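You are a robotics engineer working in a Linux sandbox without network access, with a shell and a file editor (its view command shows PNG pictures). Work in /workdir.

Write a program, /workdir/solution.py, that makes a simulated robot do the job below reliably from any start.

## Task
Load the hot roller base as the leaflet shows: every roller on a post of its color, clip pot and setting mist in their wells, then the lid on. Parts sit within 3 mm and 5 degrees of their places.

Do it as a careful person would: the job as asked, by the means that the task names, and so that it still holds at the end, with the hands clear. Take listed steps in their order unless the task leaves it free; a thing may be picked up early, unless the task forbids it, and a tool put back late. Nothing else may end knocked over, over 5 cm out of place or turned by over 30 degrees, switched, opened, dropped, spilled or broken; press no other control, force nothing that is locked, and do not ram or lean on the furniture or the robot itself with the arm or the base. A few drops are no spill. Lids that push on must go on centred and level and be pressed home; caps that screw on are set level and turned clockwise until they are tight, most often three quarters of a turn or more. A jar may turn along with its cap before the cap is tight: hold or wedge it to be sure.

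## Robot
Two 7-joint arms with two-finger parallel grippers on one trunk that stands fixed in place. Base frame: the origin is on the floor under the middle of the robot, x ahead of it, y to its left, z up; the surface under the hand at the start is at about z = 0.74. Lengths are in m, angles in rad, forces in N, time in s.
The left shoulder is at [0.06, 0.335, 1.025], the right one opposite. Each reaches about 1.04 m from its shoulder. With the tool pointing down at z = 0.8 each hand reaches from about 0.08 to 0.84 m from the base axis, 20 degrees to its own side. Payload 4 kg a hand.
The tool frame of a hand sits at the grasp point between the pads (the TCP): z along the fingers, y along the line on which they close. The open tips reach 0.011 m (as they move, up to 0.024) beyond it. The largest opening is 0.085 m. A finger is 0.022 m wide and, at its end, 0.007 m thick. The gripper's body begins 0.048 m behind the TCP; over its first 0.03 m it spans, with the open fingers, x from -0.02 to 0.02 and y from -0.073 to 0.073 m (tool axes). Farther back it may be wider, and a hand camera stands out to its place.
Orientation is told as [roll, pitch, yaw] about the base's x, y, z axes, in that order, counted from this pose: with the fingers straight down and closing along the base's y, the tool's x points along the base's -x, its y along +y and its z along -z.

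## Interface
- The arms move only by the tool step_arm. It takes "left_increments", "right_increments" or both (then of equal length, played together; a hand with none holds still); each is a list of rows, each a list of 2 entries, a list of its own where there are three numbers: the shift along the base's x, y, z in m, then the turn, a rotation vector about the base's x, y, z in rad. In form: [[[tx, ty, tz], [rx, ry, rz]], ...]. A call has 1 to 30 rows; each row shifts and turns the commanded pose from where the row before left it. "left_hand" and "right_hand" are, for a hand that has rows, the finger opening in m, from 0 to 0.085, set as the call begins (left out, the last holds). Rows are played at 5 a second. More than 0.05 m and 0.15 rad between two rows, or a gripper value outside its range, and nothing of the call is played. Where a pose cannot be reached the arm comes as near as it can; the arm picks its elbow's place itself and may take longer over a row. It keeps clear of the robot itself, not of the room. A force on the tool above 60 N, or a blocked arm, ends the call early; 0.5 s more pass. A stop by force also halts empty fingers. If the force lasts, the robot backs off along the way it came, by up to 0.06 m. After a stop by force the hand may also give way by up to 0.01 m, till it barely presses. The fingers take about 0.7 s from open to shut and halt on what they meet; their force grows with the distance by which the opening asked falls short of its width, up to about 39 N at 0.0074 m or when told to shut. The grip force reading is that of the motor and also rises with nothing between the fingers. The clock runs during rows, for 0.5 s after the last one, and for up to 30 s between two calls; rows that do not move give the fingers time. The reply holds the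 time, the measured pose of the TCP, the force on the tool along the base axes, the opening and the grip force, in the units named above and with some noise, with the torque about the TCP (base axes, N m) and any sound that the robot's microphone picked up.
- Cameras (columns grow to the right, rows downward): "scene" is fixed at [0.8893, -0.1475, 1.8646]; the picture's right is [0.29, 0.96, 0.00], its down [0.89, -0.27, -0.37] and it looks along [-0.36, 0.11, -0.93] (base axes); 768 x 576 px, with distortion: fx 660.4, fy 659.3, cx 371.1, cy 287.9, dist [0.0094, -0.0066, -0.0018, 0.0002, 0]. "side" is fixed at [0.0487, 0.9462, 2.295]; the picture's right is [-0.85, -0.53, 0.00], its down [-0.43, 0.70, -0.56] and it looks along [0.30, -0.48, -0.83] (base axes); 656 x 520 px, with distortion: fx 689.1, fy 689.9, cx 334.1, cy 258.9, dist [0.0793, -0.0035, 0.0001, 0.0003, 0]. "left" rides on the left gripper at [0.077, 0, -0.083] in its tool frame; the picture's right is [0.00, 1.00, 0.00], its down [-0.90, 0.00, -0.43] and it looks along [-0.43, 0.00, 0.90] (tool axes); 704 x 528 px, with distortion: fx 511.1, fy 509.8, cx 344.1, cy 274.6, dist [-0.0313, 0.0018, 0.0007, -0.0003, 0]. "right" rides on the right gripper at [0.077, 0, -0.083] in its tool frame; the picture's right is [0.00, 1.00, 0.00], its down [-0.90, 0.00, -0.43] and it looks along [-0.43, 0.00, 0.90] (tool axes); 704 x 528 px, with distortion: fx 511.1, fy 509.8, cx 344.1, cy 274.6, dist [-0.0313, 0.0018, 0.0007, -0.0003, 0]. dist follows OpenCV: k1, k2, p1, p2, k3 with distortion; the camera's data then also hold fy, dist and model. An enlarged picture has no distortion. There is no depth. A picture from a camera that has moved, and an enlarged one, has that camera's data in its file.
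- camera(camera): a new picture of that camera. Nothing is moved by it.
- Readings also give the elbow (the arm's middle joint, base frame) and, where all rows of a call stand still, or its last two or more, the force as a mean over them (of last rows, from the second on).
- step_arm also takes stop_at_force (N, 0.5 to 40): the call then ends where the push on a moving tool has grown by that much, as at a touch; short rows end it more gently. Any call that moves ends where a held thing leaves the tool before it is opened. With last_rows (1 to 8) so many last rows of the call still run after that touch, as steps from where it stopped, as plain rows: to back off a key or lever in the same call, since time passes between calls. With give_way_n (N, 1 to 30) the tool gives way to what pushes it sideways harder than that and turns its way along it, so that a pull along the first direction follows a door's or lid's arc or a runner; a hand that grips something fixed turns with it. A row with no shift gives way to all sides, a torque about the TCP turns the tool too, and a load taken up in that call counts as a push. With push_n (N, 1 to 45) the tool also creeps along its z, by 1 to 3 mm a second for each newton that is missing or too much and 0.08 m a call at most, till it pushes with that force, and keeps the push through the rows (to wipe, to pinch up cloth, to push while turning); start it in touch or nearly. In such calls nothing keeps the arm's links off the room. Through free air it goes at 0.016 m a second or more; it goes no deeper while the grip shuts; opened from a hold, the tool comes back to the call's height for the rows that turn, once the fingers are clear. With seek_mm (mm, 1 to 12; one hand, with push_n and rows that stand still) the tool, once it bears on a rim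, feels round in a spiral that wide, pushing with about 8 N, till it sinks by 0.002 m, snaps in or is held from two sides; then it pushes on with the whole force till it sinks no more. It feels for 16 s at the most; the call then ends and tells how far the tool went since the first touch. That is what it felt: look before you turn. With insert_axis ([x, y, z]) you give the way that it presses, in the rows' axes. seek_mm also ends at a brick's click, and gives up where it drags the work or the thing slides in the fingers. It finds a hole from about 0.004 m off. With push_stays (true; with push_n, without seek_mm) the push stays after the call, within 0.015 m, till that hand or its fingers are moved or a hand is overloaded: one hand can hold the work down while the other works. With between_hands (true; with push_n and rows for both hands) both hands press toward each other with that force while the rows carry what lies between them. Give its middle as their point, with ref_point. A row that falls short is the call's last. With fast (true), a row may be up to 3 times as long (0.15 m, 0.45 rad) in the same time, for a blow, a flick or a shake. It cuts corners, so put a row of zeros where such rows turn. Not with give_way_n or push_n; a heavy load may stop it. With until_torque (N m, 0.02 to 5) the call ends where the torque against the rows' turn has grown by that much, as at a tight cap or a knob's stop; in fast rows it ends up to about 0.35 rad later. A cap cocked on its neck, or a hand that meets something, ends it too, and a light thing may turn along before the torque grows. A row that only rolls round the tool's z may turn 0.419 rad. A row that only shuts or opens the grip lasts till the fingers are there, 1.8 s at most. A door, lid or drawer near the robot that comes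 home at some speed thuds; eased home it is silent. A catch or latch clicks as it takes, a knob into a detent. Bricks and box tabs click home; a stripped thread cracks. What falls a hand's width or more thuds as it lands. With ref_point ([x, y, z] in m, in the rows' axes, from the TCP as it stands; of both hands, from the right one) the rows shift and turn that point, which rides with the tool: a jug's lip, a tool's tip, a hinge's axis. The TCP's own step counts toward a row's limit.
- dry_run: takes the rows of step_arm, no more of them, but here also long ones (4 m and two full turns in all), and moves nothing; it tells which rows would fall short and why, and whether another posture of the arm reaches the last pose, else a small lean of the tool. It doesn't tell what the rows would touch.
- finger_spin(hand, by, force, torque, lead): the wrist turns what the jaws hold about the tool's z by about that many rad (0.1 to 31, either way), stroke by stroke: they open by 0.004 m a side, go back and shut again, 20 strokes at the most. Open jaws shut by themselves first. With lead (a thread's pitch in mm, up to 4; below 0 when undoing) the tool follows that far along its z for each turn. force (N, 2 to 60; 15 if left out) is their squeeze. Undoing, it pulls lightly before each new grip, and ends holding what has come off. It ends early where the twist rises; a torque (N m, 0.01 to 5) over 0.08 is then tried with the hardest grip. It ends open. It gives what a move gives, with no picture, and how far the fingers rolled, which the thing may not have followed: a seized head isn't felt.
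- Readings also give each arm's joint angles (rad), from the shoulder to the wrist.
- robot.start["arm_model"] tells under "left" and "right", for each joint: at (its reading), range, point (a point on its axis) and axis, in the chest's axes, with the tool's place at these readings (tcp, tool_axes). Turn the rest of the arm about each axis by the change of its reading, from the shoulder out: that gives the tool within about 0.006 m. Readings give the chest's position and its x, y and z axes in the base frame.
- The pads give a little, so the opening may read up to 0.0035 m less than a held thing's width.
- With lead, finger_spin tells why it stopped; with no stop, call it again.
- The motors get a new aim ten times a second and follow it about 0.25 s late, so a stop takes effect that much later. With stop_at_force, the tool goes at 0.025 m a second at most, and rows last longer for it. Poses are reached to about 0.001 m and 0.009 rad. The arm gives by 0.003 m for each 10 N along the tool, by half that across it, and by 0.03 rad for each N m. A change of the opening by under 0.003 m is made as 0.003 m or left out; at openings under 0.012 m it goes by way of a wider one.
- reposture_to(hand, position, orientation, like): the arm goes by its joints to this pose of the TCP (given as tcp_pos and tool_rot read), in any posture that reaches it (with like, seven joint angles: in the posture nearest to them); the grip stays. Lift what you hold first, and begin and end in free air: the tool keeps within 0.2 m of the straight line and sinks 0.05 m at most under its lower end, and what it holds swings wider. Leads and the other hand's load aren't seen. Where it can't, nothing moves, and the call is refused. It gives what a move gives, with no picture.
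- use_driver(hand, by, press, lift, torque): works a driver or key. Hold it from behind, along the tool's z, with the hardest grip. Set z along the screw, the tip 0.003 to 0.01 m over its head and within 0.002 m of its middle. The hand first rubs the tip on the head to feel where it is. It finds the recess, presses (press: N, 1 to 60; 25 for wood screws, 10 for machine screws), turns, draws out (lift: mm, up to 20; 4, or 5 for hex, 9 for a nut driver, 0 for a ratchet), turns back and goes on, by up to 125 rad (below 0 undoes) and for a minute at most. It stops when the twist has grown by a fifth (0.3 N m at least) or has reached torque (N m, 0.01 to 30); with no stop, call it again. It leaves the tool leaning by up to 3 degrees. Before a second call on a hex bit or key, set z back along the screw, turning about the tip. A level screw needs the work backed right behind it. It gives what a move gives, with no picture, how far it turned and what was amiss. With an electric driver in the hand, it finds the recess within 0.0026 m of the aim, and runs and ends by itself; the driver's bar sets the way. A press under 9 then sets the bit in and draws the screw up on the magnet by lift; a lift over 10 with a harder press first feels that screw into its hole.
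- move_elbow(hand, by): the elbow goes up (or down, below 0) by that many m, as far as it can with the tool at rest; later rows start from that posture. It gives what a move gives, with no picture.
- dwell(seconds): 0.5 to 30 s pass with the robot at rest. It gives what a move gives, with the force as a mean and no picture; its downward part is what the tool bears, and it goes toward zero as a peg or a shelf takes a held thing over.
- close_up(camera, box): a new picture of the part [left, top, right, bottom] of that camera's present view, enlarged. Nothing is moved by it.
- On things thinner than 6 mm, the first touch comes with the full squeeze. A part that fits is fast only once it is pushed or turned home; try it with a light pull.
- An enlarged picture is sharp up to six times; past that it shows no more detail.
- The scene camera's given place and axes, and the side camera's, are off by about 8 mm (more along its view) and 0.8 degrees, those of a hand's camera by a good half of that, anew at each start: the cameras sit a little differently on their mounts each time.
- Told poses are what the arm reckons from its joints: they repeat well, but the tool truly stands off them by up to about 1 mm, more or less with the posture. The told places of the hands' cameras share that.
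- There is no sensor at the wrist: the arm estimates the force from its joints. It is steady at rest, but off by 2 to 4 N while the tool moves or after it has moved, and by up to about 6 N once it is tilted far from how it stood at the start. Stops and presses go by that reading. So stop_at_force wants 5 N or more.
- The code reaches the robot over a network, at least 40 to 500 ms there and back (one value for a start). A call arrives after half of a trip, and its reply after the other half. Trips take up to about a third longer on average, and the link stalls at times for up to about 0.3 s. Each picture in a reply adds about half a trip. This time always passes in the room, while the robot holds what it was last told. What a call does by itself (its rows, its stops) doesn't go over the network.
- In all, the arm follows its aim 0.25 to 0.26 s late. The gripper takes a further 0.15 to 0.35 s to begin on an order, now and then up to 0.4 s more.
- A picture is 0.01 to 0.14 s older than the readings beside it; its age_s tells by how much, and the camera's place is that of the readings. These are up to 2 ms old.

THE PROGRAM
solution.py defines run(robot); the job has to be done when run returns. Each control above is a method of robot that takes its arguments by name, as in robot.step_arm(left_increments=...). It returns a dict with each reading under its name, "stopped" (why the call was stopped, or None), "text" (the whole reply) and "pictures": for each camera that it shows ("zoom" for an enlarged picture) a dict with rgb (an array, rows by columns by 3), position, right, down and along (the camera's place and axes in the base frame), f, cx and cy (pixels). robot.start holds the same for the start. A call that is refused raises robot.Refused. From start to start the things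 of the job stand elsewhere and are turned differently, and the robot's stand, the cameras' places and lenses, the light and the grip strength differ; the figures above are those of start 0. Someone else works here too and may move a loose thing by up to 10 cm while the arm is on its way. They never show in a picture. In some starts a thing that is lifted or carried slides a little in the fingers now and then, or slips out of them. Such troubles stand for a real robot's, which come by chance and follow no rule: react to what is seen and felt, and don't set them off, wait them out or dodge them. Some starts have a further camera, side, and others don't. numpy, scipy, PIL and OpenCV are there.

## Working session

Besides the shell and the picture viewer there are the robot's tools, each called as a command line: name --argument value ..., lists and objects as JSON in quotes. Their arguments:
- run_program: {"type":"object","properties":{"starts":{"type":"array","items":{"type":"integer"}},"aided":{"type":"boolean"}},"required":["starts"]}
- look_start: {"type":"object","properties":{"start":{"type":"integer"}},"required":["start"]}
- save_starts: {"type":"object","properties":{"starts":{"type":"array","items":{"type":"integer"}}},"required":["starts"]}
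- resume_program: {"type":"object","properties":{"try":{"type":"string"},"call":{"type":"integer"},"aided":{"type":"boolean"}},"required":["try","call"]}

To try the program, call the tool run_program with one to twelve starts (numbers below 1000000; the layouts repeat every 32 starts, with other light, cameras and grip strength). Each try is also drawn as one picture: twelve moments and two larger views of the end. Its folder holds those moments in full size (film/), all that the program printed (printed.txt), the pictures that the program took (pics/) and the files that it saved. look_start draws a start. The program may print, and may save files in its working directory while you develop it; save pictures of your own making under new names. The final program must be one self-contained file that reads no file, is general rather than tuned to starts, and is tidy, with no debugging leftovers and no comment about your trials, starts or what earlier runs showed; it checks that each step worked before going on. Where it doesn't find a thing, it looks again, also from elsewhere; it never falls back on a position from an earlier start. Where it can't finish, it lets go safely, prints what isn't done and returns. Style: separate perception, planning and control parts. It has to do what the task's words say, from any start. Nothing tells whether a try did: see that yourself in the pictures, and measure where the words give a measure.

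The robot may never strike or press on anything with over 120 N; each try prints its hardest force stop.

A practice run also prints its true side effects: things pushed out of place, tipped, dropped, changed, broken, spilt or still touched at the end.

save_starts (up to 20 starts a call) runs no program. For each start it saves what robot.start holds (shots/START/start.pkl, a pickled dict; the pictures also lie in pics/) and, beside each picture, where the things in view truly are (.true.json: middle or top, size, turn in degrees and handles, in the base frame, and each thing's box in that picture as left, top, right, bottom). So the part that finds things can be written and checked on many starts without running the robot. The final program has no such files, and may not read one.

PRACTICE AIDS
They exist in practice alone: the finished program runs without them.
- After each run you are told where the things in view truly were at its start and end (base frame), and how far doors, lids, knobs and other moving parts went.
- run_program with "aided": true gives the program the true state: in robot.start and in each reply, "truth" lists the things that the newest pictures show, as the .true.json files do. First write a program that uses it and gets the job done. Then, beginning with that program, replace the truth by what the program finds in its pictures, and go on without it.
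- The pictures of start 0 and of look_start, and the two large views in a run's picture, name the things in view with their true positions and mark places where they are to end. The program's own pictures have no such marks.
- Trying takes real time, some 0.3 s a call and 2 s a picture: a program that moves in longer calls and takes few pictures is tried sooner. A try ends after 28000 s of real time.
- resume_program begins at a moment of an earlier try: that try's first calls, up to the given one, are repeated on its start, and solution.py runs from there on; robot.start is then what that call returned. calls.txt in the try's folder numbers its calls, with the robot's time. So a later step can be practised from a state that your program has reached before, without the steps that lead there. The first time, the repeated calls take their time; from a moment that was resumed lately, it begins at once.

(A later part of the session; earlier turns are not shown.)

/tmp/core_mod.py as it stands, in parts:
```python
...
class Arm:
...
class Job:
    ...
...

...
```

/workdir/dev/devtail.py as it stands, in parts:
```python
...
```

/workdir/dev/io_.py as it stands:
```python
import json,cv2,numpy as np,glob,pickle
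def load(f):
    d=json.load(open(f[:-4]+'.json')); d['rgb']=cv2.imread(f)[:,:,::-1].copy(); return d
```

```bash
    """An upright part in the frame of a tool that holds it at this tilt."""
    return Pose(-UP * kind.grip, tool_axes(0, tilt)).inverse()


def upright_tool(hold, top, heading):
    """The tool pose that stands a held part upright with its top at this point."""
    x, y, z = hold.axis
    axes = tool_axes(heading, np.arctan2(x, -z), -np.arcsin(y))
    return Pose(top - axes @ hold.p, axes)


def carrying_height(table, kind):
    """Where the top of a carried part has to be for its foot to pass over everything."""
    return table + TALLEST + HEADROOM + kind.height


def plan_upright(reach, obstacles, kind, hold, top, room, avoid=()):
    """The best heading at which to take or leave an upright part; None if none is in reach."""
    points = hand_points(2 * kind.radius + room)
    lift = carrying_height(obstacles.table, kind) - top[2]
    plans = []
    for heading in reach.headings(top):
        tool = upright_tool(hold, top, heading)
        if reach.allows(tool, lift):
            clearance = obstacles.clearance(tool.apply(points))
            tried = sum(abs(wrap(heading - other)) < deg(30) for other in avoid)
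            merit = min(clearance, AMPLE_CLEARANCE) - 0.0012 * abs(heading - reach.bearing(top)) - 0.004 * tried
            plans.append(Plan(tool, clearance, merit))
    return max(plans, key=lambda plan: plan.merit, default=None)


def plan_fetch(reach, scene, thing, slot, avoid=()):
    """How to take an upright part so that it can also be put into the slot."""
    kind, plans = thing.kind, []
    around_thing, around_slot = Obstacles(scene, thing), Obstacles(scene, slot)
    for tilt in deg([25, 18, 32, 10, 38, 2, 44]):
        hold = usual_hold(kind, tilt)
        take = plan_upright(reach, around_thing, kind, hold, thing.pose.p, ROOM_TO_TAKE, avoid)
        leave = take and plan_upright(reach, around_slot, kind, hold, scene.base.apply(slot.seat), ROOM_TO_LEAVE)
        if leave:
            plans.append(Plan(take.tool, min(take.clearance, leave.clearance),
                              min(take.merit, leave.merit) - 0.005 * abs(tilt - PLUMB_TILT)))
            if plans[-1].clearance > 0.7 * AMPLE_CLEARANCE and not avoid:
                break
    return max(plans, key=lambda plan: plan.merit, default=None)


# ---- the lid --------------------------------------------------------------------------

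def lid_places(base):
    """The lid fits either way round."""
    return [base @ LID_ON_BASE @ Pose.level([0, 0, 0], yaw) for yaw in (0, np.pi)]


def lid_lift(table, lid):
    return table + TALLEST + HEADROOM + LID_HEIGHT - lid.p[2]


def lid_grip(quarter_turns, tilt):
    """A tool on the lid's handle, in the lid's frame, and the handle's width between its pads."""
    axes = tool_axes(quarter_turns * np.pi / 2, tilt)
    width = 2 * HANDLE_HALF[1 - quarter_turns % 2]
    tip = finger_reach(width)
    depth = tip * np.cos(tilt) + 0.011 * abs(np.sin(tilt))
    return Pose(-(tip - 0.008) * axes[:, 2] * [1, 1, 0] + UP * (depth - HANDLE_HEIGHT + 0.002), axes), width


def plan_lid_place(reach, scene, grip):
    """Of the lid's places, the one that this grip reaches best, or None."""
    places = [place for place in lid_places(scene.base) if reach.twist(place @ grip) <= HEADING_RANGE
              and reach.allows(place @ grip, lid_lift(scene.table, place))]
    return min(places, key=lambda place: reach.twist(place @ grip), default=None)


def plan_lid(reach, scene):
    """A grip that reaches the lid both where it is and on the base, with its width, or None."""
    options = []
    for quarter_turns in range(4):
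        for tilt in deg(np.arange(-15, 50, 5)):
            grip, width = lid_grip(quarter_turns, tilt)
            tool = scene.lid @ grip
            if (reach.twist(tool) <= HEADING_RANGE and reach.allows(tool, lid_lift(scene.table, scene.lid))
                    and plan_lid_place(reach, scene, grip)):
                cost = abs(tilt - deg(20)) + 0.6 * (quarter_turns % 2) + 0.1 * reach.twist(tool)
                options.append((cost, grip, width))
    return min(options, key=lambda option: option[0])[1:] if options else None


def lid_offset(base, lid):
    """How far the lid is from its place: its middle, sideways and in height, and its turn."""
    local = (base @ LID_ON_BASE).inverse() @ lid
    return np.linalg.norm(local.p[:2]), local.p[2], max(abs(wrap(local.yaw, 0, np.pi)), local.lean)
EOF
cat > src/d_control.py <<'EOF'


# ======================================================================================
# Control
# ======================================================================================

TOOL_AT_ZERO = np.diag([-1.0, 1.0, -1.0])
SHOULDER_ON_CHEST = {"left": [0.06, 0.335, 0.0], "right": [0.06, -0.335, 0.0]}
STILL_ROW = [[0.0, 0.0, 0.0], [0.0, 0.0, 0.0]]
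ROWS_PER_CALL = 30
SQUEEZE = 0.007
ARM_GIVE = 0.0003


class Setback(Exception):
    """A step went wrong in a way that another try may mend."""


class Stuck(Exception):
    """The job cannot go on."""


class Arm:
    """One arm with its gripper and its camera."""

    def __init__(self, robot, side):
        self.robot, self.side = robot, side
        chest = Pose(robot.start["chest position"], np.array(robot.start["chest axes"]).T)
        self.reach = Reach(chest.apply(SHOULDER_ON_CHEST[side]))
        self.mount, self.gains = np.zeros(6), np.ones(3, np.float32)
        self.gripped = None     # width of what the fingers hold
        self._read(robot.start)

    def _read(self, reply):
        def reading(name):
            return np.array(reply[f"{self.side}_{name}"], float)

        self.pose = Pose(reading("tcp_pos"), Rotation.from_euler("xyz", reading("tool_rot")).as_matrix() @ TOOL_AT_ZERO)
        self.force, self.gap = reading("force"), float(reading("finger_gap"))
        # The last joint tells which way round the hand has come to its heading.
        self.angles = tool_angles(self.pose.R)
        self.angles[0] = wrap(self.angles[0], self.reach.bearing(self.pose.p) + reading("joint angles")[6])

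    def _play(self, poses, rest=1, opening=None, force=None):
        """Go through poses a row apart and rest. Returns why the robot stopped early, if it did."""
        rows = [[(b.p - a.p).tolist(), Rotation.from_matrix(b.R @ a.R.T).as_rotvec().tolist()]
                for a, b in zip([self.pose] + poses, poses)] + [STILL_ROW] * rest
        options = {} if force is None else {"stop_at_force": force}
        if opening is not None:
            options[f"{self.side}_hand"] = float(np.clip(opening, 0, FULL_OPENING))
        for first in range(0, len(rows), ROWS_PER_CALL):
            try:
                reply = self.robot.step_arm(**{f"{self.side}_increments": rows[first:first + ROWS_PER_CALL]}, **options)
            except self.robot.Refused as refusal:
                raise Setback(f"a move was refused: {refusal}") from None
            self._read(reply)
            self._check_grip(reply["stopped"] or "")
            if reply["stopped"]:
                return reply["stopped"]
        return None

    def _check_grip(self, stopped=""):
        if self.gripped is not None and ("left the tool" in stopped or self.gap < self.gripped - 0.0045):
            self.gripped = None
            raise Setback("it slipped out of the fingers")

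    def _path(self, goal, step=ROW_SHIFT):
        return self.reach.path(self.pose, self.angles, goal, step)

    def move(self, goal, opening=None, step=ROW_SHIFT):
        """Go straight to a pose through free air."""
        stopped = self._play(self._path(goal, step), opening=opening)
        if stopped:
            raise Setback(f"the {self.side} arm was stopped: {stopped}")
        if np.linalg.norm(self.pose.p - goal.p) > 0.012 or self.pose.angle_to(goal) > 0.08:
            raise Setback(f"the {self.side} arm fell short of a pose")

    def settle(self, goal, shift=0.0005, angle=0.007):
        """Go to a pose and trim what is left of the error."""
        for _ in range(3):
            self.move(goal, step=0.02)
            if np.linalg.norm(self.pose.p - goal.p) < shift and self.pose.angle_to(goal) < angle:
                return

    def rise(self, height, step=ROW_SHIFT):
        if self.pose.p[2] < height - 0.003:
            self.move(self.reach.nearest(self.pose.at_height(height), 0.01), step=step)

    def travel(self, goal, height, opening=None):
        """Go up to this height, across, and down to the goal."""
        self.rise(height)
        above = self.reach.nearest(goal.at_height(max(height, goal.p[2])), 0.01)
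        self.move(above, opening)
        if np.linalg.norm(above.p - goal.p) > 0.001:
            self.move(goal, step=0.025)

    def feel_to(self, goal, force):
        """Go slowly toward a pose until something pushes back. Returns whether it did."""
        return self._play(self._path(goal, 0.005), rest=0, force=force) is not None

    def ease_off(self):
        """Take the push off what the hand has been pressed onto."""
        self._play([self.pose.shifted(UP * (0.0008 + ARM_GIVE * np.clip(self.force[2], 0, 15)))])

    def grip(self, width):
        """Shut the fingers on a thing of this width."""
        self._play([], rest=5, opening=width - SQUEEZE)
        if not -0.004 < self.gap - width < 0.003:
            self.release(width + ROOM_TO_TAKE)
            raise Setback("the fingers did not close on it")
        self.gripped = width

    def release(self, opening):
        self.gripped = None
        for _ in range(3):
            self._play([], rest=4, opening=opening)
            if self.gap > min(opening, FULL_OPENING) - 0.003:
                return

    def look(self):
        reply = self.robot.camera(camera=self.side)
        self._read(reply)
        self._check_grip()
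        return View(reply["pictures"][self.side], self.mount, self.gains, self.pose, self.gap)
EOF
cat > src/e_job.py <<'EOF'


# ======================================================================================
# The job
# ======================================================================================

TRIES = 7
TOUCH_FORCE = 8.0
SEATING_FORCE = 14.0
HOVER = 0.06
OVERVIEW = 0.40


class Job:
    def __init__(self, robot):
        self.arms = [Arm(robot, side) for side in ("left", "right")]
        self.arm = None         # the one that is at work; the other is parked
        self.scene = Scene()
        self.hold = None        # what the arm carries: its kind, and its pose in the tool's frame
        self.origin = None      # the tool pose at which it was taken
        self.lid_is_on = False

    def run(self):
        self.prepare()
        for kind in KINDS:
            while self.scene.open_slots(kind):
                self.persist(f"the {kind.name}", self.load, kind)
        self.persist("the check of the load", self.check_load)
        self.persist("the lid", self.put_lid_on)

    def persist(self, name, step, *arguments):
        """Do a step, starting it afresh after each setback."""
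        for _ in range(TRIES):
            try:
                return step(*arguments)
            except Setback as setback:
                print(f"{name}: {setback}; trying again")
                self.free_hand()
        raise Stuck(f"{name} did not work out")

    def left_to_do(self):
        counts = [(len(self.scene.open_slots(kind)), kind.name) for kind in KINDS]
        return [f"{count} x {name}" for count, name in counts if count] + ([] if self.lid_is_on else ["lid"])

    # ---- getting about ----------------------------------------------------------------

    @property
    def clear_height(self):
        """A height of the tool at which it, and what it carries, passes over everything."""
        hanging = 0.03
        if self.arm.gripped and self.hold:
            kind, hold = self.hold
            hanging = max(hanging, (LID_HEIGHT if kind is None else kind.height) - (self.arm.pose.R @ hold.p)[2])
        return self.scene.table + TALLEST + HEADROOM + hanging

    def go(self, goal, opening=None):
        self.arm.travel(goal, self.clear_height, opening)

    def park(self):
        self.go(parking(self.arm.reach, self.scene.table))

    def use(self, arm):
        if self.arm not in (None, arm):
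            self.park()
        self.arm = arm

    def nearest_arm(self, point):
        return min(self.arms, key=lambda arm: np.linalg.norm(arm.reach.shoulder - point))

    def look(self):
        view = self.arm.look()
        if self.arm.gripped and self.hold:
            kind, hold = self.hold
            pose = view.tool @ hold
            view.hide(handle_hull(pose, 0.002) if kind is None else part_hull(kind, pose, 0.001))
        return view

    def look_at(self, target, distance=OVERVIEW, heading=None):
        self.go(plan_look(self.arm.reach, target, distance, heading))
        return self.look()

    def free_hand(self):
        """Put back what the hand still holds, and lift it clear."""
        arm = self.arm
        try:
            if arm.gripped:
                width = arm.gripped
                self.go(self.origin.shifted(UP * 0.025))
                arm.feel_to(self.origin.shifted(-UP * 0.003), TOUCH_FORCE)
                arm.ease_off()
                arm.release(width + ROOM_TO_LEAVE)
            elif self.hold:
                arm.release(arm.gap + SQUEEZE + ROOM_TO_LEAVE)
            self.hold = None
            arm.rise(self.clear_height)
        except Setback as setback:
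            print(f"freeing the hand: {setback}")

    # ---- finding things ---------------------------------------------------------------

    def prepare(self):
        """Clear the view, set up both cameras on the base, and find the loose parts."""
        for self.arm in self.arms:
            self.persist("parking", self.park)
        for arm in reversed(self.arms):
            self.use(arm)
            self.persist(f"setting up the {arm.side} camera", self.calibrate)
        self.persist("the survey", self.survey, lambda: all(
            len(self.scene.loose(kind)) >= len(self.scene.open_slots(kind)) for kind in KINDS))

    def search_base(self, free_tilt=False):
        """Find the base, wherever it stands, and measure it from above."""
        scene = self.scene
        level = scene.table + DECK_HEIGHT
        places = sorted(search_places(self.arm.reach, level), key=lambda place: abs(place[1]) + abs(place[0] - 0.6))
        for place in ([] if scene.base is None else [scene.base.p]) + places:
            for _ in range(3):
                view = self.look_at(place)
                if free_tilt:
                    self.arm.gains = white_balance([view.picture])
                    view = View(view.picture, self.arm.mount, self.arm.gains, view.tool, self.arm.gap)
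                fit = find_base(view, scene, free_tilt)
                if fit is None:
                    break
                if np.linalg.norm((fit.pose.p - place)[:2]) < 0.07:
                    scene.base = Pose.level([*fit.pose.p[:2], level], fit.pose.yaw)
                    return
                place = fit.pose.at_height(level).p
        raise Setback("the base is not to be seen")

    def calibrate(self):
        """Learn how the camera really sits on the hand, from the base seen from several sides."""
        arm, scene = self.arm, self.scene
        arm.mount = np.zeros(6)
        self.search_base(free_tilt=True)
        views = []
        for pose in plan_calibration(arm.reach, scene.base.p):
            self.go(pose)
            views.append(arm.look())
        arm.gains = white_balance([view.picture for view in views])
        views = [View(view.picture, arm.mount, arm.gains, view.tool, arm.gap) for view in views]
        found = [(view, find_base(view, scene, free_tilt=True)) for view in views]
        found = [(view, fit.pose) for view, fit in found if fit and fit.hits.sum() > 150]
        if len(found) < 3:
            raise Setback("too few views show the base")
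        mount, base, error = solve_mount(*zip(*found))
        if error > 1.5:
            raise Setback("the views of the base disagree")
        arm.mount, scene.base = mount, base

    def survey(self, enough):
        """Look over the table, place by place, until enough has been found."""
        scene, first = self.scene, self.arm
        for arm in sorted(self.arms, key=lambda arm: arm is not first):
            for place in search_places(arm.reach, scene.table + LARGE.height):
                self.use(arm)
                view = self.look_at(place)
                note_things(scene, view)
                scene.clutter = np.vstack([scene.clutter, find_clutter(view, scene.table)])
                if enough():
                    return

    def follow_base(self, view):
        """Update the base from a view. Returns whether it stands about where it was."""
        fit = track_base(view, self.scene, self.scene.base, 0.003)
        if fit.support() < 0.5 or fit.hits.sum() < 30:
            return False
        self.scene.base = fit.pose
        return True

    # ---- rollers, pot and mist --------------------------------------------------------

    def load(self, kind):
        """Put one part of this kind into one of its slots."""
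        slot = max(self.scene.open_slots(kind), key=lambda slot: self.scene.base.apply(slot.mouth)[0])
        self.fetch(slot)
        self.insert(slot)

    def choose(self, slot, avoid):
        """The arm, the part and the grasp that suit the slot best."""
        scene, kind = self.scene, slot.kind
        if not scene.loose(kind):
            self.survey(lambda: scene.loose(kind))
        for arm in sorted(self.arms, key=lambda arm: arm is not self.arm):
            plans = [(thing, plan_fetch(arm.reach, scene, thing, slot, avoid.get(thing, ())))
                     for thing in scene.loose(kind)]
            plans = [(thing, plan) for thing, plan in plans if plan and plan.clearance > -0.002]
            if plans:
                return (arm, *max(plans, key=lambda item: item[1].merit))
        raise Setback("none is to be had")

    def fetch(self, slot):
        """Take a part for the slot, after a close look at it and at what stands round it."""
        scene, kind, avoid = self.scene, slot.kind, {}
        opening = 2 * kind.radius + ROOM_TO_TAKE
        for _ in range(6):
            arm, thing, plan = self.choose(slot, avoid)
            self.use(arm)
            top = thing.pose.p
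            self.go(plan.tool.shifted(UP * (HOVER + kind.grip)), opening)
            if thing not in note_things(scene, self.look()):
                if len(avoid.setdefault(thing, [])) > 1 and thing in scene.things:
                    scene.things.remove(thing)
                avoid[thing].append(arm.angles[0])
                continue
            tool = plan.tool.shifted(thing.pose.p - top)
            clearance = Obstacles(scene, thing).clearance(tool.apply(hand_points(opening)))
            if np.linalg.norm(thing.pose.p - top) < 0.008 and clearance > min(plan.clearance - 0.001, 0.003):
                break
        else:
            raise Setback("it is not where it was seen")
        arm.move(tool.shifted(UP * 0.04), step=0.02)
        if arm.feel_to(tool, TOUCH_FORCE) and arm.pose.p[2] > tool.p[2] + 0.003:
            raise Setback("the fingers met something on the way down")
        arm.grip(2 * kind.radius)
        scene.things.remove(thing)
        self.origin = arm.pose
        self.hold = kind, arm.pose.inverse() @ Pose(arm.pose.p + UP * kind.grip)
        arm.rise(self.clear_height, step=0.025)
        self.measure_hold()

    def measure_hold(self):
        kind, hold = self.hold
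        view = self.arm.look()
        fit = track_held(view, kind, view.tool @ hold)
        if fit.support(0) < 0.5:
            raise Setback("it does not sit in the fingers as it should")
        self.hold = kind, view.tool.inverse() @ fit.pose

    def hover_over(self, slot):
        """Bring the held part over its slot and see that both are as thought. Returns the heading."""
        arm, scene, kind = self.arm, self.scene, slot.kind
        for _ in range(4):
            hold, seat = self.hold[1], scene.base.apply(slot.seat)
            plan = plan_upright(arm.reach, Obstacles(scene, slot), kind, hold, seat, ROOM_TO_LEAVE)
            if plan is None or plan.clearance < -0.002:
                raise Setback("the hand has no room at its place")
            self.go(plan.tool.shifted(UP * (carrying_height(scene.table, kind) - seat[2])))
            view = self.look()
            if not self.follow_base(view):
                self.search_base()
            elif has_slid(arm.look() if False else View(view.picture, arm.mount, arm.gains, view.tool, arm.gap), kind, view.tool @ hold):
                # Over another row, the part's outline stands out against other colours.
                arm.move(arm.reach.nearest(arm.pose.shifted(scene.base.R[:, 1] * (0.055 if slot.y < 0 else -0.055))))
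                self.measure_hold()
            else:
                return tool_angles(plan.tool.R)[0]
        raise Setback("it will not stay put over its place")

    def insert(self, slot):
        """Lower the held part into its slot, let go once it is home, and see that it sits there."""
        arm, scene, kind = self.arm, self.scene, slot.kind
        for miss in ((0, 0), (0, 0), (1, 0), (-1, 0), (0, 1), (0, -1)):
            heading = self.hover_over(slot)
            hold, seat = self.hold[1], scene.base.apply(slot.seat)
            tool = upright_tool(hold, seat + turn(UP * heading) @ [*miss, 0] * 0.002, heading)
            depth = slot.entry + kind.height - slot.seat[2]
            arm.settle(tool.shifted(UP * (depth + 0.007)))
            for force in (TOUCH_FORCE, SEATING_FORCE):
                arm.feel_to(tool.shifted(-UP * 0.004), force)
                short = arm.pose.p[2] - tool.p[2]
                if short < 0.004 or short > depth - 0.004 and arm.force[2] > 4:
                    break
            if short < 0.004:
                break
        else:
            raise Setback("it does not go in")
        arm.ease_off()
        arm.release(2 * kind.radius + ROOM_TO_LEAVE)
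        self.hold = None
        scene.filled.add(slot)
        arm.rise(self.clear_height + 0.01, step=0.025)
        if slot_is_filled(self.look(), scene.base, slot) is False:
            scene.filled.remove(slot)
            raise Setback("it did not stay in its place")

    def check_load(self):
        """See from above that every part is in its place."""
        scene = self.scene
        unseen = set(SLOTS)
        for turned in deg([0, 60, -60]):
            heading = self.arm.reach.bearing(scene.base.p) + turned
            view = self.look_at(scene.base.p + UP * LARGE.height, 0.33, heading)
            if not self.follow_base(view):
                self.search_base()
                continue
            unseen -= {slot for slot in unseen if slot_is_filled(view, scene.base, slot)}
            if not unseen:
                return
        print("not seen in place:", [slot.kind.name for slot in unseen])

    # ---- the lid ----------------------------------------------------------------------

    def search_lid(self):
        scene = self.scene
        heights = scene.table + LID_HEIGHT + np.array([0.0, DECK_HEIGHT - DECK_STEP])
        for arm in reversed(self.arms):
            self.use(arm)
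            places = search_places(arm.reach, heights[0])
            for place in ([] if scene.lid is None else [scene.lid.p]) + places:
                view = self.look_at(place, 0.36)
                fits = [fit for fit in (find_lid(view, height) for height in heights) if fit]
                if fits:
                    scene.lid = max(fits, key=lambda fit: fit.hits.sum()).pose
                    return
        raise Setback("it is not to be seen")

    def put_lid_on(self):
        self.search_lid()
        self.fetch_lid()
        self.seat_lid()
        self.check_lid()

    def fetch_lid(self):
        arm, scene = self.arm, self.scene
        plan = plan_lid(arm.reach, scene)
        if plan is None:
            raise Setback("it is out of reach")
        grip, width = plan
        self.go((scene.lid @ grip).shifted(UP * 0.07), width + 0.02)
        fit = track_lid([self.look()], scene.lid, 0.003)
        if fit.support(0) < 0.5:
            raise Setback("it is not where it was seen")
        scene.lid = fit.pose
        tool = scene.lid @ grip
        arm.settle(tool.shifted(UP * 0.03))
        if arm.feel_to(tool, TOUCH_FORCE) and arm.pose.p[2] > tool.p[2] + 0.003:
            raise Setback("the fingers met something on the way down")
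        arm.grip(width)
        self.origin = arm.pose
        self.hold = None, arm.pose.inverse() @ scene.lid
        arm.rise(self.clear_height, step=0.02)

    def seat_lid(self):
        arm, scene = self.arm, self.scene
        width = arm.gripped
        for _ in range(4):
            place = plan_lid_place(arm.reach, scene, self.hold[1].inverse())
            if place is None:
                raise Setback("the base is out of reach")
            self.go((place @ self.hold[1].inverse()).shifted(UP * lid_lift(scene.table, place)))
            if not self.follow_base(self.look()):
                self.search_base()
                continue
            for height in (0.045, 0.02):
                view = arm.look()
                fit = track_held_lid(view, view.tool @ self.hold[1])
                self.hold = None, view.tool.inverse() @ fit.pose
                self.follow_base(view)
                place = min(lid_places(scene.base), key=place.angle_to)
                tool = place @ self.hold[1].inverse()
                arm.settle(tool.shifted(UP * height), angle=0.004)
            arm.feel_to(tool.shifted(-UP * 0.004), SEATING_FORCE)
            if arm.pose.p[2] - tool.p[2] < 0.004:
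                break
        else:
            raise Setback("it does not go on")
        arm.ease_off()
        arm.release(width + ROOM_TO_TAKE)
        scene.lid, self.hold = place, None
        arm.rise(arm.pose.p[2] + 0.06, step=0.02)

    def check_lid(self):
        scene = self.scene
        view = self.look_at(scene.lid.p, 0.30, self.arm.angles[0])
        fit = track_lid([view], scene.lid, 0.003)
        scene.lid = fit.pose
        aside, above, askew = lid_offset(scene.base, scene.lid)
        if fit.support(0) < 0.5 or aside > 0.0022 or askew > deg(2):
            raise Setback("it does not sit in its place")
        self.lid_is_on = True


def run(robot):
    job = Job(robot)
    try:
        job.run()
    except Stuck as reason:
        print(f"Giving up: {reason}.")
    job.free_hand()
    job.park()
    print("Not done: " + ", ".join(job.left_to_do()) if job.left_to_do() else "The base is loaded and the lid is on.")
EOF
sed -i 's/has_slid(arm.look() if False else View(view.picture, arm.mount, arm.gains, view.tool, arm.gap), kind, view.tool @ hold)/has_slid(View(view.picture, arm.mount, arm.gains, view.tool, arm.gap), kind, view.tool @ hold)/' src/e_job.py
cat > dev/devtail.py <<'EOF'


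# ---- development logging ----
import functools, time, traceback, sys
_LOG = []
_state = dict(n=0, t=0.0, truth={})
def _log(*a):
    _LOG.append(f"[{_state['n']:3d} {_state['t']:6.1f}] " + ' '.join(str(x) for x in a))
def _f(v, k=1000, d=1): return '(' + ' '.join(f'{x*k:.{d}f}' for x in np.ravel(v)) + ')'
class _Spy:
    def __init__(s, r):
        s.r = r; s.start = r.start; s.Refused = r.Refused; s._truth(r.start)
    def _truth(s, r):
        T = r.get('truth') or []
        _state['now'] = T
        for t in T:
            old = _state['truth'].setdefault(t['name'], [])
            key = (*t['centre'], t['tilt'])
            if not any(np.abs(np.array(key[:3]) - o[:3]).max() < 0.0025 and abs(key[3] - o[3]) < 3 for o in old):
                old.append(np.array(key))
                if _state['n']: _log('    TRUTH', t['name'], t['centre'], 'yaw', t['yaw'], 'tilt', t['tilt'])
    def __getattr__(s, name):
        def call(**k):
            r = getattr(s.r, name)(**k); _state['n'] += 1; _state['t'] = r['time_s']
            if name == 'step_arm':
                side = 'left' if 'left_increments' in k else 'right'
                extra = [l for l in r['text'].split('\n') if not l.startswith(('left_', 'right_', 'chest', 'time', 'truth')) and 'allow a turn' not in l and l.strip()]
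                _log(side[0], len(k[side + '_increments']), 'F' if 'stop_at_force' in k else '', _f(r[side + '_tcp_pos']), 'f', _f(r[side + '_force'], 1), 'gap', r[side + '_finger_gap'], r['stopped'] or '', ' '.join(extra)[:150])
            else:
                _log(name, *k.values()); s._truth(r)
            return r
        return call
def _wrap(name, show, owner=None):
    f = getattr(owner, name) if owner else globals()[name]
    @functools.wraps(f)
    def g(*a, **k):
        r = f(*a, **k)
        try: _log('  ', name, show(r, *a, **k))
        except Exception as e: _log('  ', name, 'logerr', repr(e))
        return r
    setattr(owner, name, g) if owner else globals().__setitem__(name, g)
def _fit(f): return 'None' if f is None else f"{_f(f.pose.p)} yaw {np.degrees(f.pose.yaw):.2f} ax {_f(f.pose.axis[:2],57.3)} hits {int(f.hits.sum())}/{int(f.seen.sum())} first {int(f.hits[0])}/{int(f.seen[0])}"
for _n in ('find_base', 'find_lid', 'track_lid'): _wrap(_n, lambda r, *a, **k: _fit(r))
_wrap('track_held', lambda r, v, k, e: f"{k.name} {_fit(r)} d {_f((r.pose.p-e.p)@v.tool.R)}")
_wrap('track_held_lid', lambda r, v, e: f"{_fit(r)} {r.hits} {r.seen} d {_f((r.pose.p-e.p)@e.R)} sp {_f(r.spread,1000,2)}")
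_wrap('has_slid', lambda r, *a: r)
_wrap('slot_is_filled', lambda r, v, b, s: f"{SLOTS.index(s)} {r}")
_wrap('solve_mount', lambda r, v, b: f"n {len(v)} {_f(r[0])} base {_f(r[1].p)} {np.degrees(r[1].yaw):.2f} err {r[2]:.2f}")
_wrap('note_things', lambda r, s, v: f"shown {len(r)} known " + ''.join(str(len(s.loose(k))) for k in KINDS))
_wrap('lid_offset', lambda r, *a: _f(r))
_wrap('follow_base', lambda r, j, v: f"{r} {_f(j.scene.base.p)} {np.degrees(j.scene.base.yaw):.2f}", Job)
_wrap('choose', lambda r, j, s, *a: f"slot {SLOTS.index(s)} {r[0].side} {r[1].kind.name} {_f(r[1].pose.p)} angles {_f(tool_angles(r[2].tool.R),57.3,0)} clear {r[2].clearance*1000:.1f}", Job)
_print = print
def print(*a):
    _log('PRINT', *a); _print(f"[{_state['n']} {_state['t']:.0f}s]", *a)
_run = run
def run(robot):
    t0 = time.process_time()
    try: _run(_Spy(robot))
    except Exception:
        _log(traceback.format_exc()); _print(traceback.format_exc()[-700:])
    _print(f"calls {_state['n']} sim {_state['t']:.0f} cpu {time.process_time()-t0:.0f}")
    open('log.txt', 'w').write('\n'.join(_LOG) + '\n')
EOF
cat > build.sh <<'EOF'
#!/bin/bash
cd /workdir
if [ "$1" = dev ]; then cat src/[a-e]_*.py dev/devtail.py > solution.py; else cat src/[a-e]_*.py > solution.py; fi
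python3 -c "import ast,sys; ast.parse(open('solution.py').read()); print(len(open('solution.py').readlines()),'lines')"
python3 -m pyflakes solution.py 2>/dev/null
EOF
chmod +x build.sh; ./build.sh dev
cd dev; cat > p1.py <<'EOF'
from lib import *
np.set_printoptions(suppress=True,precision=2,linewidth=200)
L=Reach(np.array([.06,.335,1.025])); R=Reach(np.array([.06,-.335,1.025]))
for s in range(16):
    T=truth(s); sc=Scene(); t0=time.time()
    for t in T:
        if 'base' in t['name']: sc.base=Pose.level([*t['centre'][:2],0.786],deg(t['yaw']))
        elif 'lid' in t['name']: sc.lid=Pose.level([*t['centre'][:2],0.848],deg(t['yaw']))
        else: sc.things.append(Thing([k for k in KINDS if k.name[:4]==t['name'][:4]][0],Pose([*t['centre'][:2],t['foot_top_z'][1]])))
    o=[]
    for k in KINDS:
        while sc.open_slots(k):
            slot=max(sc.open_slots(k),key=lambda sl:sc.base.apply(sl.mouth)[0])
            P=[(t,plan_fetch(L,sc,t,slot)) for t in sc.loose(k)]; P=[p for p in P if p[1]]
            if P:
                t,p=max(P,key=lambda p:p[1].merit); sc.things.remove(t); o.append(f"{p.clearance*1000:.0f}/{np.degrees(tool_angles(p.tool.R)[1]):.0f}")
            else: o.append('NONE')
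            sc.filled.add(slot)
    pl=plan_lid(R,sc)
    print(s,*o,'lid',pl and np.degrees(tool_angles(pl[0].R)[:2]),[len(set(map(id,plan_calibration(r,sc.base.p)))) for r in (L,R)],f'{time.time()-t0:.1f}s')
EOF
python3 p1.py
```

```text
1672 lines
0 11/25 8/25 8/25 7/25 7/25 5/25 5/25 6/25 7/25 8/25 9/25 9/25 5/25 9/25 lid [-0. 20.] [5, 5] 0.6s
1 9/25 7/25 7/25 8/25 7/25 6/25 6/25 6/25 7/25 8/25 8/25 8/25 11/25 11/25 lid [-0. 20.] [5, 5] 0.5s
2 9/25 7/25 8/25 8/25 7/25 6/25 6/25 6/25 8/25 8/25 7/25 8/25 7/25 9/25 lid [-0. 20.] [5, 5] 0.6s
3 7/25 7/25 10/25 7/25 9/25 5/25 5/25 5/25 12/25 7/25 8/25 7/25 7/25 7/25 lid [-0. 20.] [5, 5] 0.6s
4 7/25 9/25 9/25 7/25 7/25 6/25 5/25 5/25 12/25 9/25 8/25 8/25 8/25 7/25 lid [180.  20.] [5, 5] 0.5s
5 11/25 9/25 7/25 8/25 7/25 6/25 6/25 6/25 8/25 7/25 8/25 8/25 8/25 10/25 lid [180.  20.] [5, 5] 0.6s
6 9/25 7/25 7/25 7/25 10/25 5/25 5/25 5/25 9/25 9/25 5/25 5/32 7/25 8/25 lid [-0. 20.] [5, 5] 0.5s
7 8/25 7/25 8/25 8/25 9/25 6/25 6/25 5/25 7/25 9/25 8/25 8/25 8/25 10/25 lid [-0. 20.] [5, 5] 0.5s
8 9/25 8/25 8/25 7/25 7/25 6/25 6/25 6/25 8/25 8/25 8/25 8/25 11/25 11/25 lid [180.  25.] [5, 5] 0.5s
9 8/25 7/25 7/25 7/25 13/25 5/25 5/25 5/25 17/25 7/25 7/25 7/25 5/25 9/25 lid [180.  20.] [5, 5] 0.5s
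10 8/25 8/25 8/25 8/25 7/25 6/25 6/25 5/25 8/25 8/25 8/25 7/25 11/25 9/25 lid [-0. 20.] [5, 5] 0.5s
11 7/25 8/25 8/25 8/25 10/25 6/25 6/25 6/25 12/25 8/25 9/25 8/25 9/25 8/25 lid [-0. 20.] [5, 5] 0.5s
12 9/25 9/25 9/25 5/25 7/25 6/25 6/25 6/25 7/25 8/25 9/25 8/25 7/25 9/25 lid [180.  20.] [5, 5] 0.5s
13 7/32 7/25 8/25 8/25 7/25 6/25 6/25 6/25 8/25 8/25 9/25 10/25 8/25 9/25 lid [-0. 20.] [5, 5] 0.5s
14 13/25 8/25 7/25 8/25 7/25 6/25 5/25 5/25 9/25 9/25 9/25 9/25 5/25 7/25 lid [180.  20.] [5, 5] 0.5s
15 7/25 8/25 8/25 9/25 7/25 6/25 5/25 5/25 9/25 8/25 9/25 9/25 5/25 8/25 lid [180.  20.] [5, 5] 0.5s
```

run_program --starts '[0,8,13,14]' --aided true

```text
start 0: the program ran to its end; ended at 8 s after 8 calls; force stops 0; side effects: none; picture: runs/007_start0/film.png
truly, at the start (base frame, m): hot roller base middle [0.518, -0.038, 0.787], turned -32.0 degrees; large hot roller middle [0.587, 0.286, 0.775], turned -90.0 degrees; large hot roller middle [0.527, 0.409, 0.775], turned -153.0 degrees; large hot roller middle [0.566, 0.164, 0.771], turned -171.0 degrees; large hot roller middle [0.587, 0.402, 0.775], turned -90.0 degrees; medium hot roller middle [0.647, 0.344, 0.775], turned -90.0 degrees; medium hot roller middle [0.45, 0.213, 0.771], turned 92.0 degrees; medium hot roller middle [0.455, 0.327, 0.771], turned 1.0 degrees; medium hot roller middle [0.587, 0.228, 0.775], turned -90.0 degrees; small hot roller middle [0.57, 0.335, 0.775], turned -34.0 degrees; small hot roller middle [0.647, 0.402, 0.775], turned -90.0 degrees; small hot roller middle [0.435, 0.43, 0.771], turned -164.0 degrees; small hot roller middle [0.683, 0.16, 0.771], turned 33.0 degrees; clip pot middle [0.71, 0.411, 0.768], turned -19.0 degrees; setting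 mist middle [0.738, 0.208, 0.78], turned 26.0 degrees; roller set lid middle [0.608, -0.381, 0.794], turned -86.0 degrees
truly, at the end (base frame, m): hot roller base middle [0.518, -0.038, 0.787], turned -32.0 degrees; large hot roller middle [0.587, 0.286, 0.775], turned -90.0 degrees; large hot roller middle [0.527, 0.409, 0.775], turned -153.0 degrees; large hot roller middle [0.566, 0.164, 0.771], turned -171.0 degrees; large hot roller middle [0.587, 0.402, 0.775], turned -90.0 degrees; medium hot roller middle [0.647, 0.344, 0.775], turned -90.0 degrees; medium hot roller middle [0.45, 0.213, 0.771], turned 92.0 degrees; medium hot roller middle [0.455, 0.327, 0.771], turned 1.0 degrees; medium hot roller middle [0.587, 0.228, 0.775], turned -90.0 degrees; small hot roller middle [0.57, 0.335, 0.775], turned -34.0 degrees; small hot roller middle [0.647, 0.402, 0.775], turned -90.0 degrees; small hot roller middle [0.435, 0.43, 0.771], turned -164.0 degrees; small hot roller middle [0.683, 0.16, 0.771], turned 33.0 degrees; clip pot middle [0.71, 0.411, 0.768], turned -19.0 degrees; setting mist middle [0.738, 0.208, 0.78], turned 26.0 degrees; roller set lid middle [0.608, -0.381, 0.794], turned -86.0 degrees
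[1 3s] parking: the left arm fell short of a pose; trying again
[2 4s] parking: the left arm fell short of a pose; trying again
[3 4s] parking: the left arm fell short of a pose; trying again
[4 5s] parking: the left arm fell short of a pose; trying again
[5 6s] parking: the left arm fell short of a pose; trying again
[6 7s] parking: the left arm fell short of a pose; trying again
[7 8s] parking: the left arm fell short of a pose; trying again
[7 8s] Giving up: parking did not work out.
ine 1668, in run
    try: _run(_Spy(robot))
         ~~~~^^^^^^^^^^^^^
  File "solution.py", line 1608, in run
    job.park()
    ~~~~~~~~^^
  File "solution.py", line 1287, in park
    self.go(parking(self.arm.reach, self.scene.table))
    ~~~~~~~^^^^^^^^^^^^^^^^^^^^^^^^^^^^^^^^^^^^^^^^^^^
  File "solution.py", line 1284, in go
    self.arm.travel(goal, self.clear_height, opening)
    ~~~~~~~~~~~~~~~^^^^^^^^^^^^^^^^^^^^^^^^^^^^^^^^^^
  File "solution.py", line 1196, in travel
    self.move(above, opening)
    ~~~~~~~~~^^^^^^^^^^^^^^^^
  File "solution.py", line 1179, in move
    raise Setback(f"the {self.side} arm fell short of a pose")
<run_path>.Setback: the left arm fell short of a pose

calls 8 sim 8 cpu 0

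start 8: the program ran to its end; ended at 11 s after 8 calls; force stops 0; side effects: none; picture: runs/007_start8/film.png
truly, at the start (base frame, m): hot roller base middle [0.607, 0.179, 0.787], turned 174.0 degrees; large hot roller middle [0.687, 0.436, 0.775], turned -90.0 degrees; large hot roller middle [0.62, 0.501, 0.775], turned 16.0 degrees; large hot roller middle [0.748, 0.362, 0.775], turned 163.0 degrees; large hot roller middle [0.687, 0.552, 0.775], turned -90.0 degrees; medium hot roller middle [0.837, 0.452, 0.775], turned 177.0 degrees; medium hot roller middle [0.627, 0.378, 0.775], turned -90.0 degrees; medium hot roller middle [0.53, 0.353, 0.771], turned -47.0 degrees; medium hot roller middle [0.619, 0.436, 0.775], turned -173.0 degrees; small hot roller middle [0.541, 0.44, 0.771], turned -58.0 degrees; small hot roller middle [0.845, 0.314, 0.771], turned 123.0 degrees; small hot roller middle [0.543, 0.537, 0.771], turned -164.0 degrees; small hot roller middle [0.746, 0.541, 0.775], turned 142.0 degrees; clip pot middle [0.829, 0.524, 0.768], turned 125.0 degrees; setting mist middle [0.777, 0.419, 0.78], turned 55.0 degrees; roller set lid middle [0.693, -0.201, 0.794], turned 114.0 degrees
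truly, at the end (base frame, m): hot roller base middle [0.607, 0.179, 0.787], turned 174.0 degrees; large hot roller middle [0.687, 0.436, 0.775], turned -90.0 degrees; large hot roller middle [0.62, 0.501, 0.775], turned 16.0 degrees; large hot roller middle [0.748, 0.362, 0.775], turned 163.0 degrees; large hot roller middle [0.687, 0.552, 0.775], turned -90.0 degrees; medium hot roller middle [0.837, 0.452, 0.775], turned 177.0 degrees; medium hot roller middle [0.627, 0.378, 0.775], turned -90.0 degrees; medium hot roller middle [0.53, 0.353, 0.771], turned -47.0 degrees; medium hot roller middle [0.619, 0.436, 0.775], turned -173.0 degrees; small hot roller middle [0.541, 0.44, 0.771], turned -58.0 degrees; small hot roller middle [0.845, 0.314, 0.771], turned 123.0 degrees; small hot roller middle [0.543, 0.537, 0.771], turned -164.0 degrees; small hot roller middle [0.746, 0.541, 0.775], turned 142.0 degrees; clip pot middle [0.829, 0.524, 0.768], turned 125.0 degrees; setting mist middle [0.777, 0.419, 0.78], turned 55.0 degrees; roller set lid middle [0.693, -0.201, 0.794], turned 114.0 degrees
[1 3s] parking: the left arm fell short of a pose; trying again
[2 4s] parking: the left arm fell short of a pose; trying again
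[3 5s] parking: the left arm fell short of a pose; trying again
[4 6s] parking: the left arm fell short of a pose; trying again
[5 8s] parking: the left arm fell short of a pose; trying again
[6 9s] parking: the left arm fell short of a pose; trying again
[7 10s] parking: the left arm fell short of a pose; trying again
[7 10s] Giving up: parking did not work out.
ine 1668, in run
    try: _run(_Spy(robot))
         ~~~~^^^^^^^^^^^^^
  File "solution.py", line 1608, in run
    job.park()
    ~~~~~~~~^^
  File "solution.py", line 1287, in park
    self.go(parking(self.arm.reach, self.scene.table))
    ~~~~~~~^^^^^^^^^^^^^^^^^^^^^^^^^^^^^^^^^^^^^^^^^^^
  File "solution.py", line 1284, in go
    self.arm.travel(goal, self.clear_height, opening)
    ~~~~~~~~~~~~~~~^^^^^^^^^^^^^^^^^^^^^^^^^^^^^^^^^^
  File "solution.py", line 1196, in travel
    self.move(above, opening)
    ~~~~~~~~~^^^^^^^^^^^^^^^^
  File "solution.py", line 1179, in move
    raise Setback(f"the {self.side} arm fell short of a pose")
<run_path>.Setback: the left arm fell short of a pose

calls 8 sim 11 cpu 0

start 13: the program ran to its end; ended at 8 s after 8 calls; force stops 0; side effects: none; picture: runs/007_start13/film.png
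truly, at the start (base frame, m): hot roller base middle [0.599, -0.143, 0.787], turned -172.0 degrees; large hot roller middle [0.523, 0.299, 0.771], turned 87.0 degrees; large hot roller middle [0.661, 0.34, 0.775], turned -96.0 degrees; large hot roller middle [0.747, 0.228, 0.775], turned -90.0 degrees; large hot roller middle [0.626, 0.403, 0.775], turned 122.0 degrees; medium hot roller middle [0.719, 0.353, 0.775], turned 153.0 degrees; medium hot roller middle [0.524, 0.236, 0.771], turned -40.0 degrees; medium hot roller middle [0.547, 0.402, 0.771], turned -167.0 degrees; medium hot roller middle [0.634, 0.232, 0.775], turned 37.0 degrees; small hot roller middle [0.627, 0.286, 0.775], turned -90.0 degrees; small hot roller middle [0.747, 0.402, 0.775], turned -90.0 degrees; small hot roller middle [0.557, 0.352, 0.771], turned 173.0 degrees; small hot roller middle [0.723, 0.287, 0.775], turned -19.0 degrees; clip pot middle [0.813, 0.365, 0.768], turned -90.0 degrees; setting mist middle [0.764, 0.161, 0.776], turned 10.0 degrees; roller set lid middle [0.708, -0.42, 0.794], turned -9.0 degrees
truly, at the end (base frame, m): hot roller base middle [0.599, -0.143, 0.787], turned -172.0 degrees; large hot roller middle [0.523, 0.299, 0.771], turned 87.0 degrees; large hot roller middle [0.661, 0.34, 0.775], turned -96.0 degrees; large hot roller middle [0.747, 0.228, 0.775], turned -90.0 degrees; large hot roller middle [0.626, 0.403, 0.775], turned 122.0 degrees; medium hot roller middle [0.719, 0.353, 0.775], turned 153.0 degrees; medium hot roller middle [0.524, 0.236, 0.771], turned -40.0 degrees; medium hot roller middle [0.547, 0.402, 0.771], turned -167.0 degrees; medium hot roller middle [0.634, 0.232, 0.775], turned 37.0 degrees; small hot roller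 middle [0.627, 0.286, 0.775], turned -90.0 degrees; small hot roller middle [0.747, 0.402, 0.775], turned -90.0 degrees; small hot roller middle [0.557, 0.352, 0.771], turned 173.0 degrees; small hot roller middle [0.723, 0.287, 0.775], turned -19.0 degrees; clip pot middle [0.813, 0.365, 0.768], turned -90.0 degrees; setting mist middle [0.764, 0.161, 0.776], turned 10.0 degrees; roller set lid middle [0.708, -0.42, 0.794], turned -9.0 degrees
[1 2s] parking: the left arm fell short of a pose; trying again
[2 3s] parking: the left arm fell short of a pose; trying again
[3 4s] parking: the left arm fell short of a pose; trying again
[4 5s] parking: the left arm fell short of a pose; trying again
[5 5s] parking: the left arm fell short of a pose; trying again
[6 6s] parking: the left arm fell short of a pose; trying again
[7 7s] parking: the left arm fell short of a pose; trying again
[7 7s] Giving up: parking did not work out.
ine 1668, in run
    try: _run(_Spy(robot))
         ~~~~^^^^^^^^^^^^^
  File "solution.py", line 1608, in run
    job.park()
    ~~~~~~~~^^
  File "solution.py", line 1287, in park
    self.go(parking(self.arm.reach, self.scene.table))
    ~~~~~~~^^^^^^^^^^^^^^^^^^^^^^^^^^^^^^^^^^^^^^^^^^^
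  File "solution.py", line 1284, in go
    self.arm.travel(goal, self.clear_height, opening)
    ~~~~~~~~~~~~~~~^^^^^^^^^^^^^^^^^^^^^^^^^^^^^^^^^^
  File "solution.py", line 1196, in travel
    self.move(above, opening)
    ~~~~~~~~~^^^^^^^^^^^^^^^^
  File "solution.py", line 1179, in move
    raise Setback(f"the {self.side} arm fell short of a pose")
<run_path>.Setback: the left arm fell short of a pose

calls 8 sim 8 cpu 0

start 14: the program ran to its end; ended at 8 s after 8 calls; force stops 0; side effects: none; picture: runs/007_start14/film.png
truly, at the start (base frame, m): hot roller base middle [0.606, 0.002, 0.787], turned 23.0 degrees; large hot roller middle [0.687, 0.286, 0.775], turned -90.0 degrees; large hot roller middle [0.534, 0.432, 0.771], turned -51.0 degrees; large hot roller middle [0.818, 0.231, 0.775], turned -34.0 degrees; large hot roller middle [0.687, 0.402, 0.775], turned -90.0 degrees; medium hot roller middle [0.747, 0.344, 0.775], turned -90.0 degrees; medium hot roller middle [0.629, 0.25, 0.775], turned -152.0 degrees; medium hot roller middle [0.629, 0.411, 0.775], turned -1.0 degrees; medium hot roller middle [0.525, 0.231, 0.771], turned -4.0 degrees; small hot roller middle [0.576, 0.226, 0.771], turned 54.0 degrees; small hot roller middle [0.695, 0.341, 0.775], turned 136.0 degrees; small hot roller middle [0.523, 0.292, 0.771], turned 180.0 degrees; small hot roller middle [0.697, 0.229, 0.775], turned -77.0 degrees; clip pot middle [0.823, 0.407, 0.768], turned -150.0 degrees; setting mist middle [0.793, 0.305, 0.78], turned 2.0 degrees; roller set lid middle [0.72, -0.36, 0.794], turned -152.0 degrees
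truly, at the end (base frame, m): hot roller base middle [0.606, 0.002, 0.787], turned 23.0 degrees; large hot roller middle [0.687, 0.286, 0.775], turned -90.0 degrees; large hot roller middle [0.534, 0.432, 0.771], turned -51.0 degrees; large hot roller middle [0.818, 0.231, 0.775], turned -34.0 degrees; large hot roller middle [0.687, 0.402, 0.775], turned -90.0 degrees; medium hot roller middle [0.747, 0.344, 0.775], turned -90.0 degrees; medium hot roller middle [0.629, 0.25, 0.775], turned -152.0 degrees; medium hot roller middle [0.629, 0.411, 0.775], turned -1.0 degrees; medium hot roller middle [0.525, 0.231, 0.771], turned -4.0 degrees; small hot roller middle [0.576, 0.226, 0.771], turned 54.0 degrees; small hot roller middle [0.695, 0.341, 0.775], turned 136.0 degrees; small hot roller middle [0.523, 0.292, 0.771], turned 180.0 degrees; small hot roller middle [0.697, 0.229, 0.775], turned -77.0 degrees; clip pot middle [0.823, 0.407, 0.768], turned -150.0 degrees; setting mist middle [0.793, 0.305, 0.78], turned 2.0 degrees; roller set lid middle [0.72, -0.36, 0.794], turned -152.0 degrees
[1 2s] parking: the left arm fell short of a pose; trying again
[2 3s] parking: the left arm fell short of a pose; trying again
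[3 4s] parking: the left arm fell short of a pose; trying again
[4 5s] parking: the left arm fell short of a pose; trying again
[5 6s] parking: the left arm fell short of a pose; trying again
[6 7s] parking: the left arm fell short of a pose; trying again
[7 8s] parking: the left arm fell short of a pose; trying again
[7 8s] Giving up: parking did not work out.
ine 1668, in run
    try: _run(_Spy(robot))
         ~~~~^^^^^^^^^^^^^
  File "solution.py", line 1608, in run
    job.park()
    ~~~~~~~~^^
  File "solution.py", line 1287, in park
    self.go(parking(self.arm.reach, self.scene.table))
    ~~~~~~~^^^^^^^^^^^^^^^^^^^^^^^^^^^^^^^^^^^^^^^^^^^
  File "solution.py", line 1284, in go
    self.arm.travel(goal, self.clear_height, opening)
    ~~~~~~~~~~~~~~~^^^^^^^^^^^^^^^^^^^^^^^^^^^^^^^^^^
  File "solution.py", line 1196, in travel
    self.move(above, opening)
    ~~~~~~~~~^^^^^^^^^^^^^^^^
  File "solution.py", line 1179, in move
    raise Setback(f"the {self.side} arm fell short of a pose")
<run_path>.Setback: the left arm fell short of a pose

calls 8 sim 8 cpu 0
```

```bash
cd /workdir; wc -l src/*; ls runs
```

```text
  251 src/a_model.py
  593 src/b_perception.py
  259 src/c_planning.py
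  124 src/d_control.py
  382 src/e_job.py
 1609 total
002_start1
003_start0
004_start0
005_start0
006_start11
006_start13
006_start14
006_start3
006_start6
006_start8
007_start0
007_start13
007_start14
007_start8
```

```bash
cd /workdir; head -4 runs/007_start0/log.txt; head -3 runs/007_start8/log.txt; cd dev; python3 - <<'EOF'
from lib import *
class R: pass
for s in (0,8):
    r=R(); r.start=pickle.load(open(f'/workdir/shots/{s}/start.pkl','rb'))
    for side in ('left','right'):
        a=Arm(r,side); print(a.angles,r.start[side+'_joint angles'][6],r.start['arm_model'][side]['axis'][6], np.round(a.pose.R,2).tolist())
EOF
grep -h "^left" /workdir/runs/006_start8/printed.txt | sed -n '1p;6,7p' | cut -c1-250;  grep -h "^right" /workdir/runs/006_start8/printed.txt | sed -n '1p;3p' | cut -c1-250
```

```text
[  1    3.0] l 22  (410.4 338.4 1064.8) f (1.9 0.7 -0.8) gap 0.0853  left hand out of reach, approached as far as the arm can: row 9 (row 9: joint 6, 7 at its end (1 is at the shoulder); short by 0.008 m and 0.052 rad)
[  1    3.0] PRINT parking: the left arm fell short of a pose; trying again
[  2    3.7] l 13  (409.3 338.3 1064.1) f (2.3 0.5 -0.8) gap 0.0853  left hand out of reach, approached as far as the arm can: row 1 (row 1: joint 6, 7 at its end (1 is at the shoulder); short by 0.017 m and 0.122 rad)
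[  2    3.7] PRINT parking: the left arm fell short of a pose; trying again
[  1    3.0] l 30  (465.0 512.3 1035.1) f (-0.9 -1.5 0.3) gap 0.0851  left hand out of reach, approached as far as the arm can: row 11 (row 11: joint 6, 7 at its end (1 is at the shoulder); short by 0.003 m and 0.122 rad
[  1    3.0] PRINT parking: the left arm fell short of a pose; trying again
[  2    4.1] l 20  (464.5 512.7 1035.4) f (-0.4 -0.5 -0.8) gap 0.0851  left hand out of reach, approached as far as the arm can: row 1 (row 1: joint 6, 7 at its end (1 is at the shoulder); short by 0.003 m and 0.122 rad)
[ 3.13959265e+00 -2.00000000e-03  0.00000000e+00] 2.695 [0.0016, -0.0008, -1.0] [[-1.0, 0.0, 0.0], [0.0, 1.0, -0.0], [-0.0, -0.0, -1.0]]
[ 3.14159265 -0.         -0.004     ] 2.452 [-0.0005, -0.0035, 1.0] [[-1.0, 0.0, 0.0], [0.0, 1.0, 0.0], [0.0, 0.0, -1.0]]
[-3.14359265 -0.          0.        ] -2.513 [0.0004, 0.0003, -1.0] [[-1.0, 0.0, 0.0], [0.0, 1.0, 0.0], [0.0, 0.0, -1.0]]
[ 3.13959265 -0.          0.        ] 2.313 [-0.0001, -0.0003, 1.0] [[-1.0, 0.0, 0.0], [0.0, 1.0, 0.0], [0.0, 0.0, -1.0]]
left t=11.7 goal [0.5  0.3  1.08] 0 0.44 err mm [-0.4  0.5 -1. ] rot [-0.    -0.004 -0.   ] F [ 0.7 -0.4  0.1] gap 0.0851 gf 0.2 q [ 0.27  0.01  0.18  1.84  0.05  0.86 -0.11] None []
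left t=26.5 goal [0.626  0.315  0.9879] -1.05 0.0 err mm [ 0.1  0.  -1.1] rot [ 0.002 -0.003  0.002] F [-0.3 -0.5 -0.2] gap 0.0851 gf 0.2 q [-0.01  0.66 -0.08  1.11  0.05  1.37  0.99] None []
left t=31.7 goal [0.5595 0.2899 0.9774] 1.05 0.7 err mm [-0.1 -1.1  0.2] rot [ 0.003 -0.002 -0.004] F [ 1.5  0.7 -0.6] gap 0.0851 gf 0.0 q [ 1.17  0.69  1.1   1.73  0.09  0.83 -1.34] None []
right t=5.8 goal [ 0.35 -0.5   1.05] 0 0.44 err mm [-0.7 -1.5 -1.1] rot [-0.003  0.    -0.003] F [0.2 1.2 0.6] gap 0.0851 gf 0.1 q [-0.03 -0.22  0.65  2.1  -0.18  0.88  0.78] None []
right t=56.4 goal [ 0.693 -0.201  0.93 ] -1.15 0.35 err mm [-0.2  0.1 -0.3] rot [ 0.004 -0.009  0.003] F [-1.4 -0.4  0.2] gap 0.0352 gf 0.0 q [ 0.62  0.93  0.68  0.96 -0.19  1.29 -1.31] None []
```

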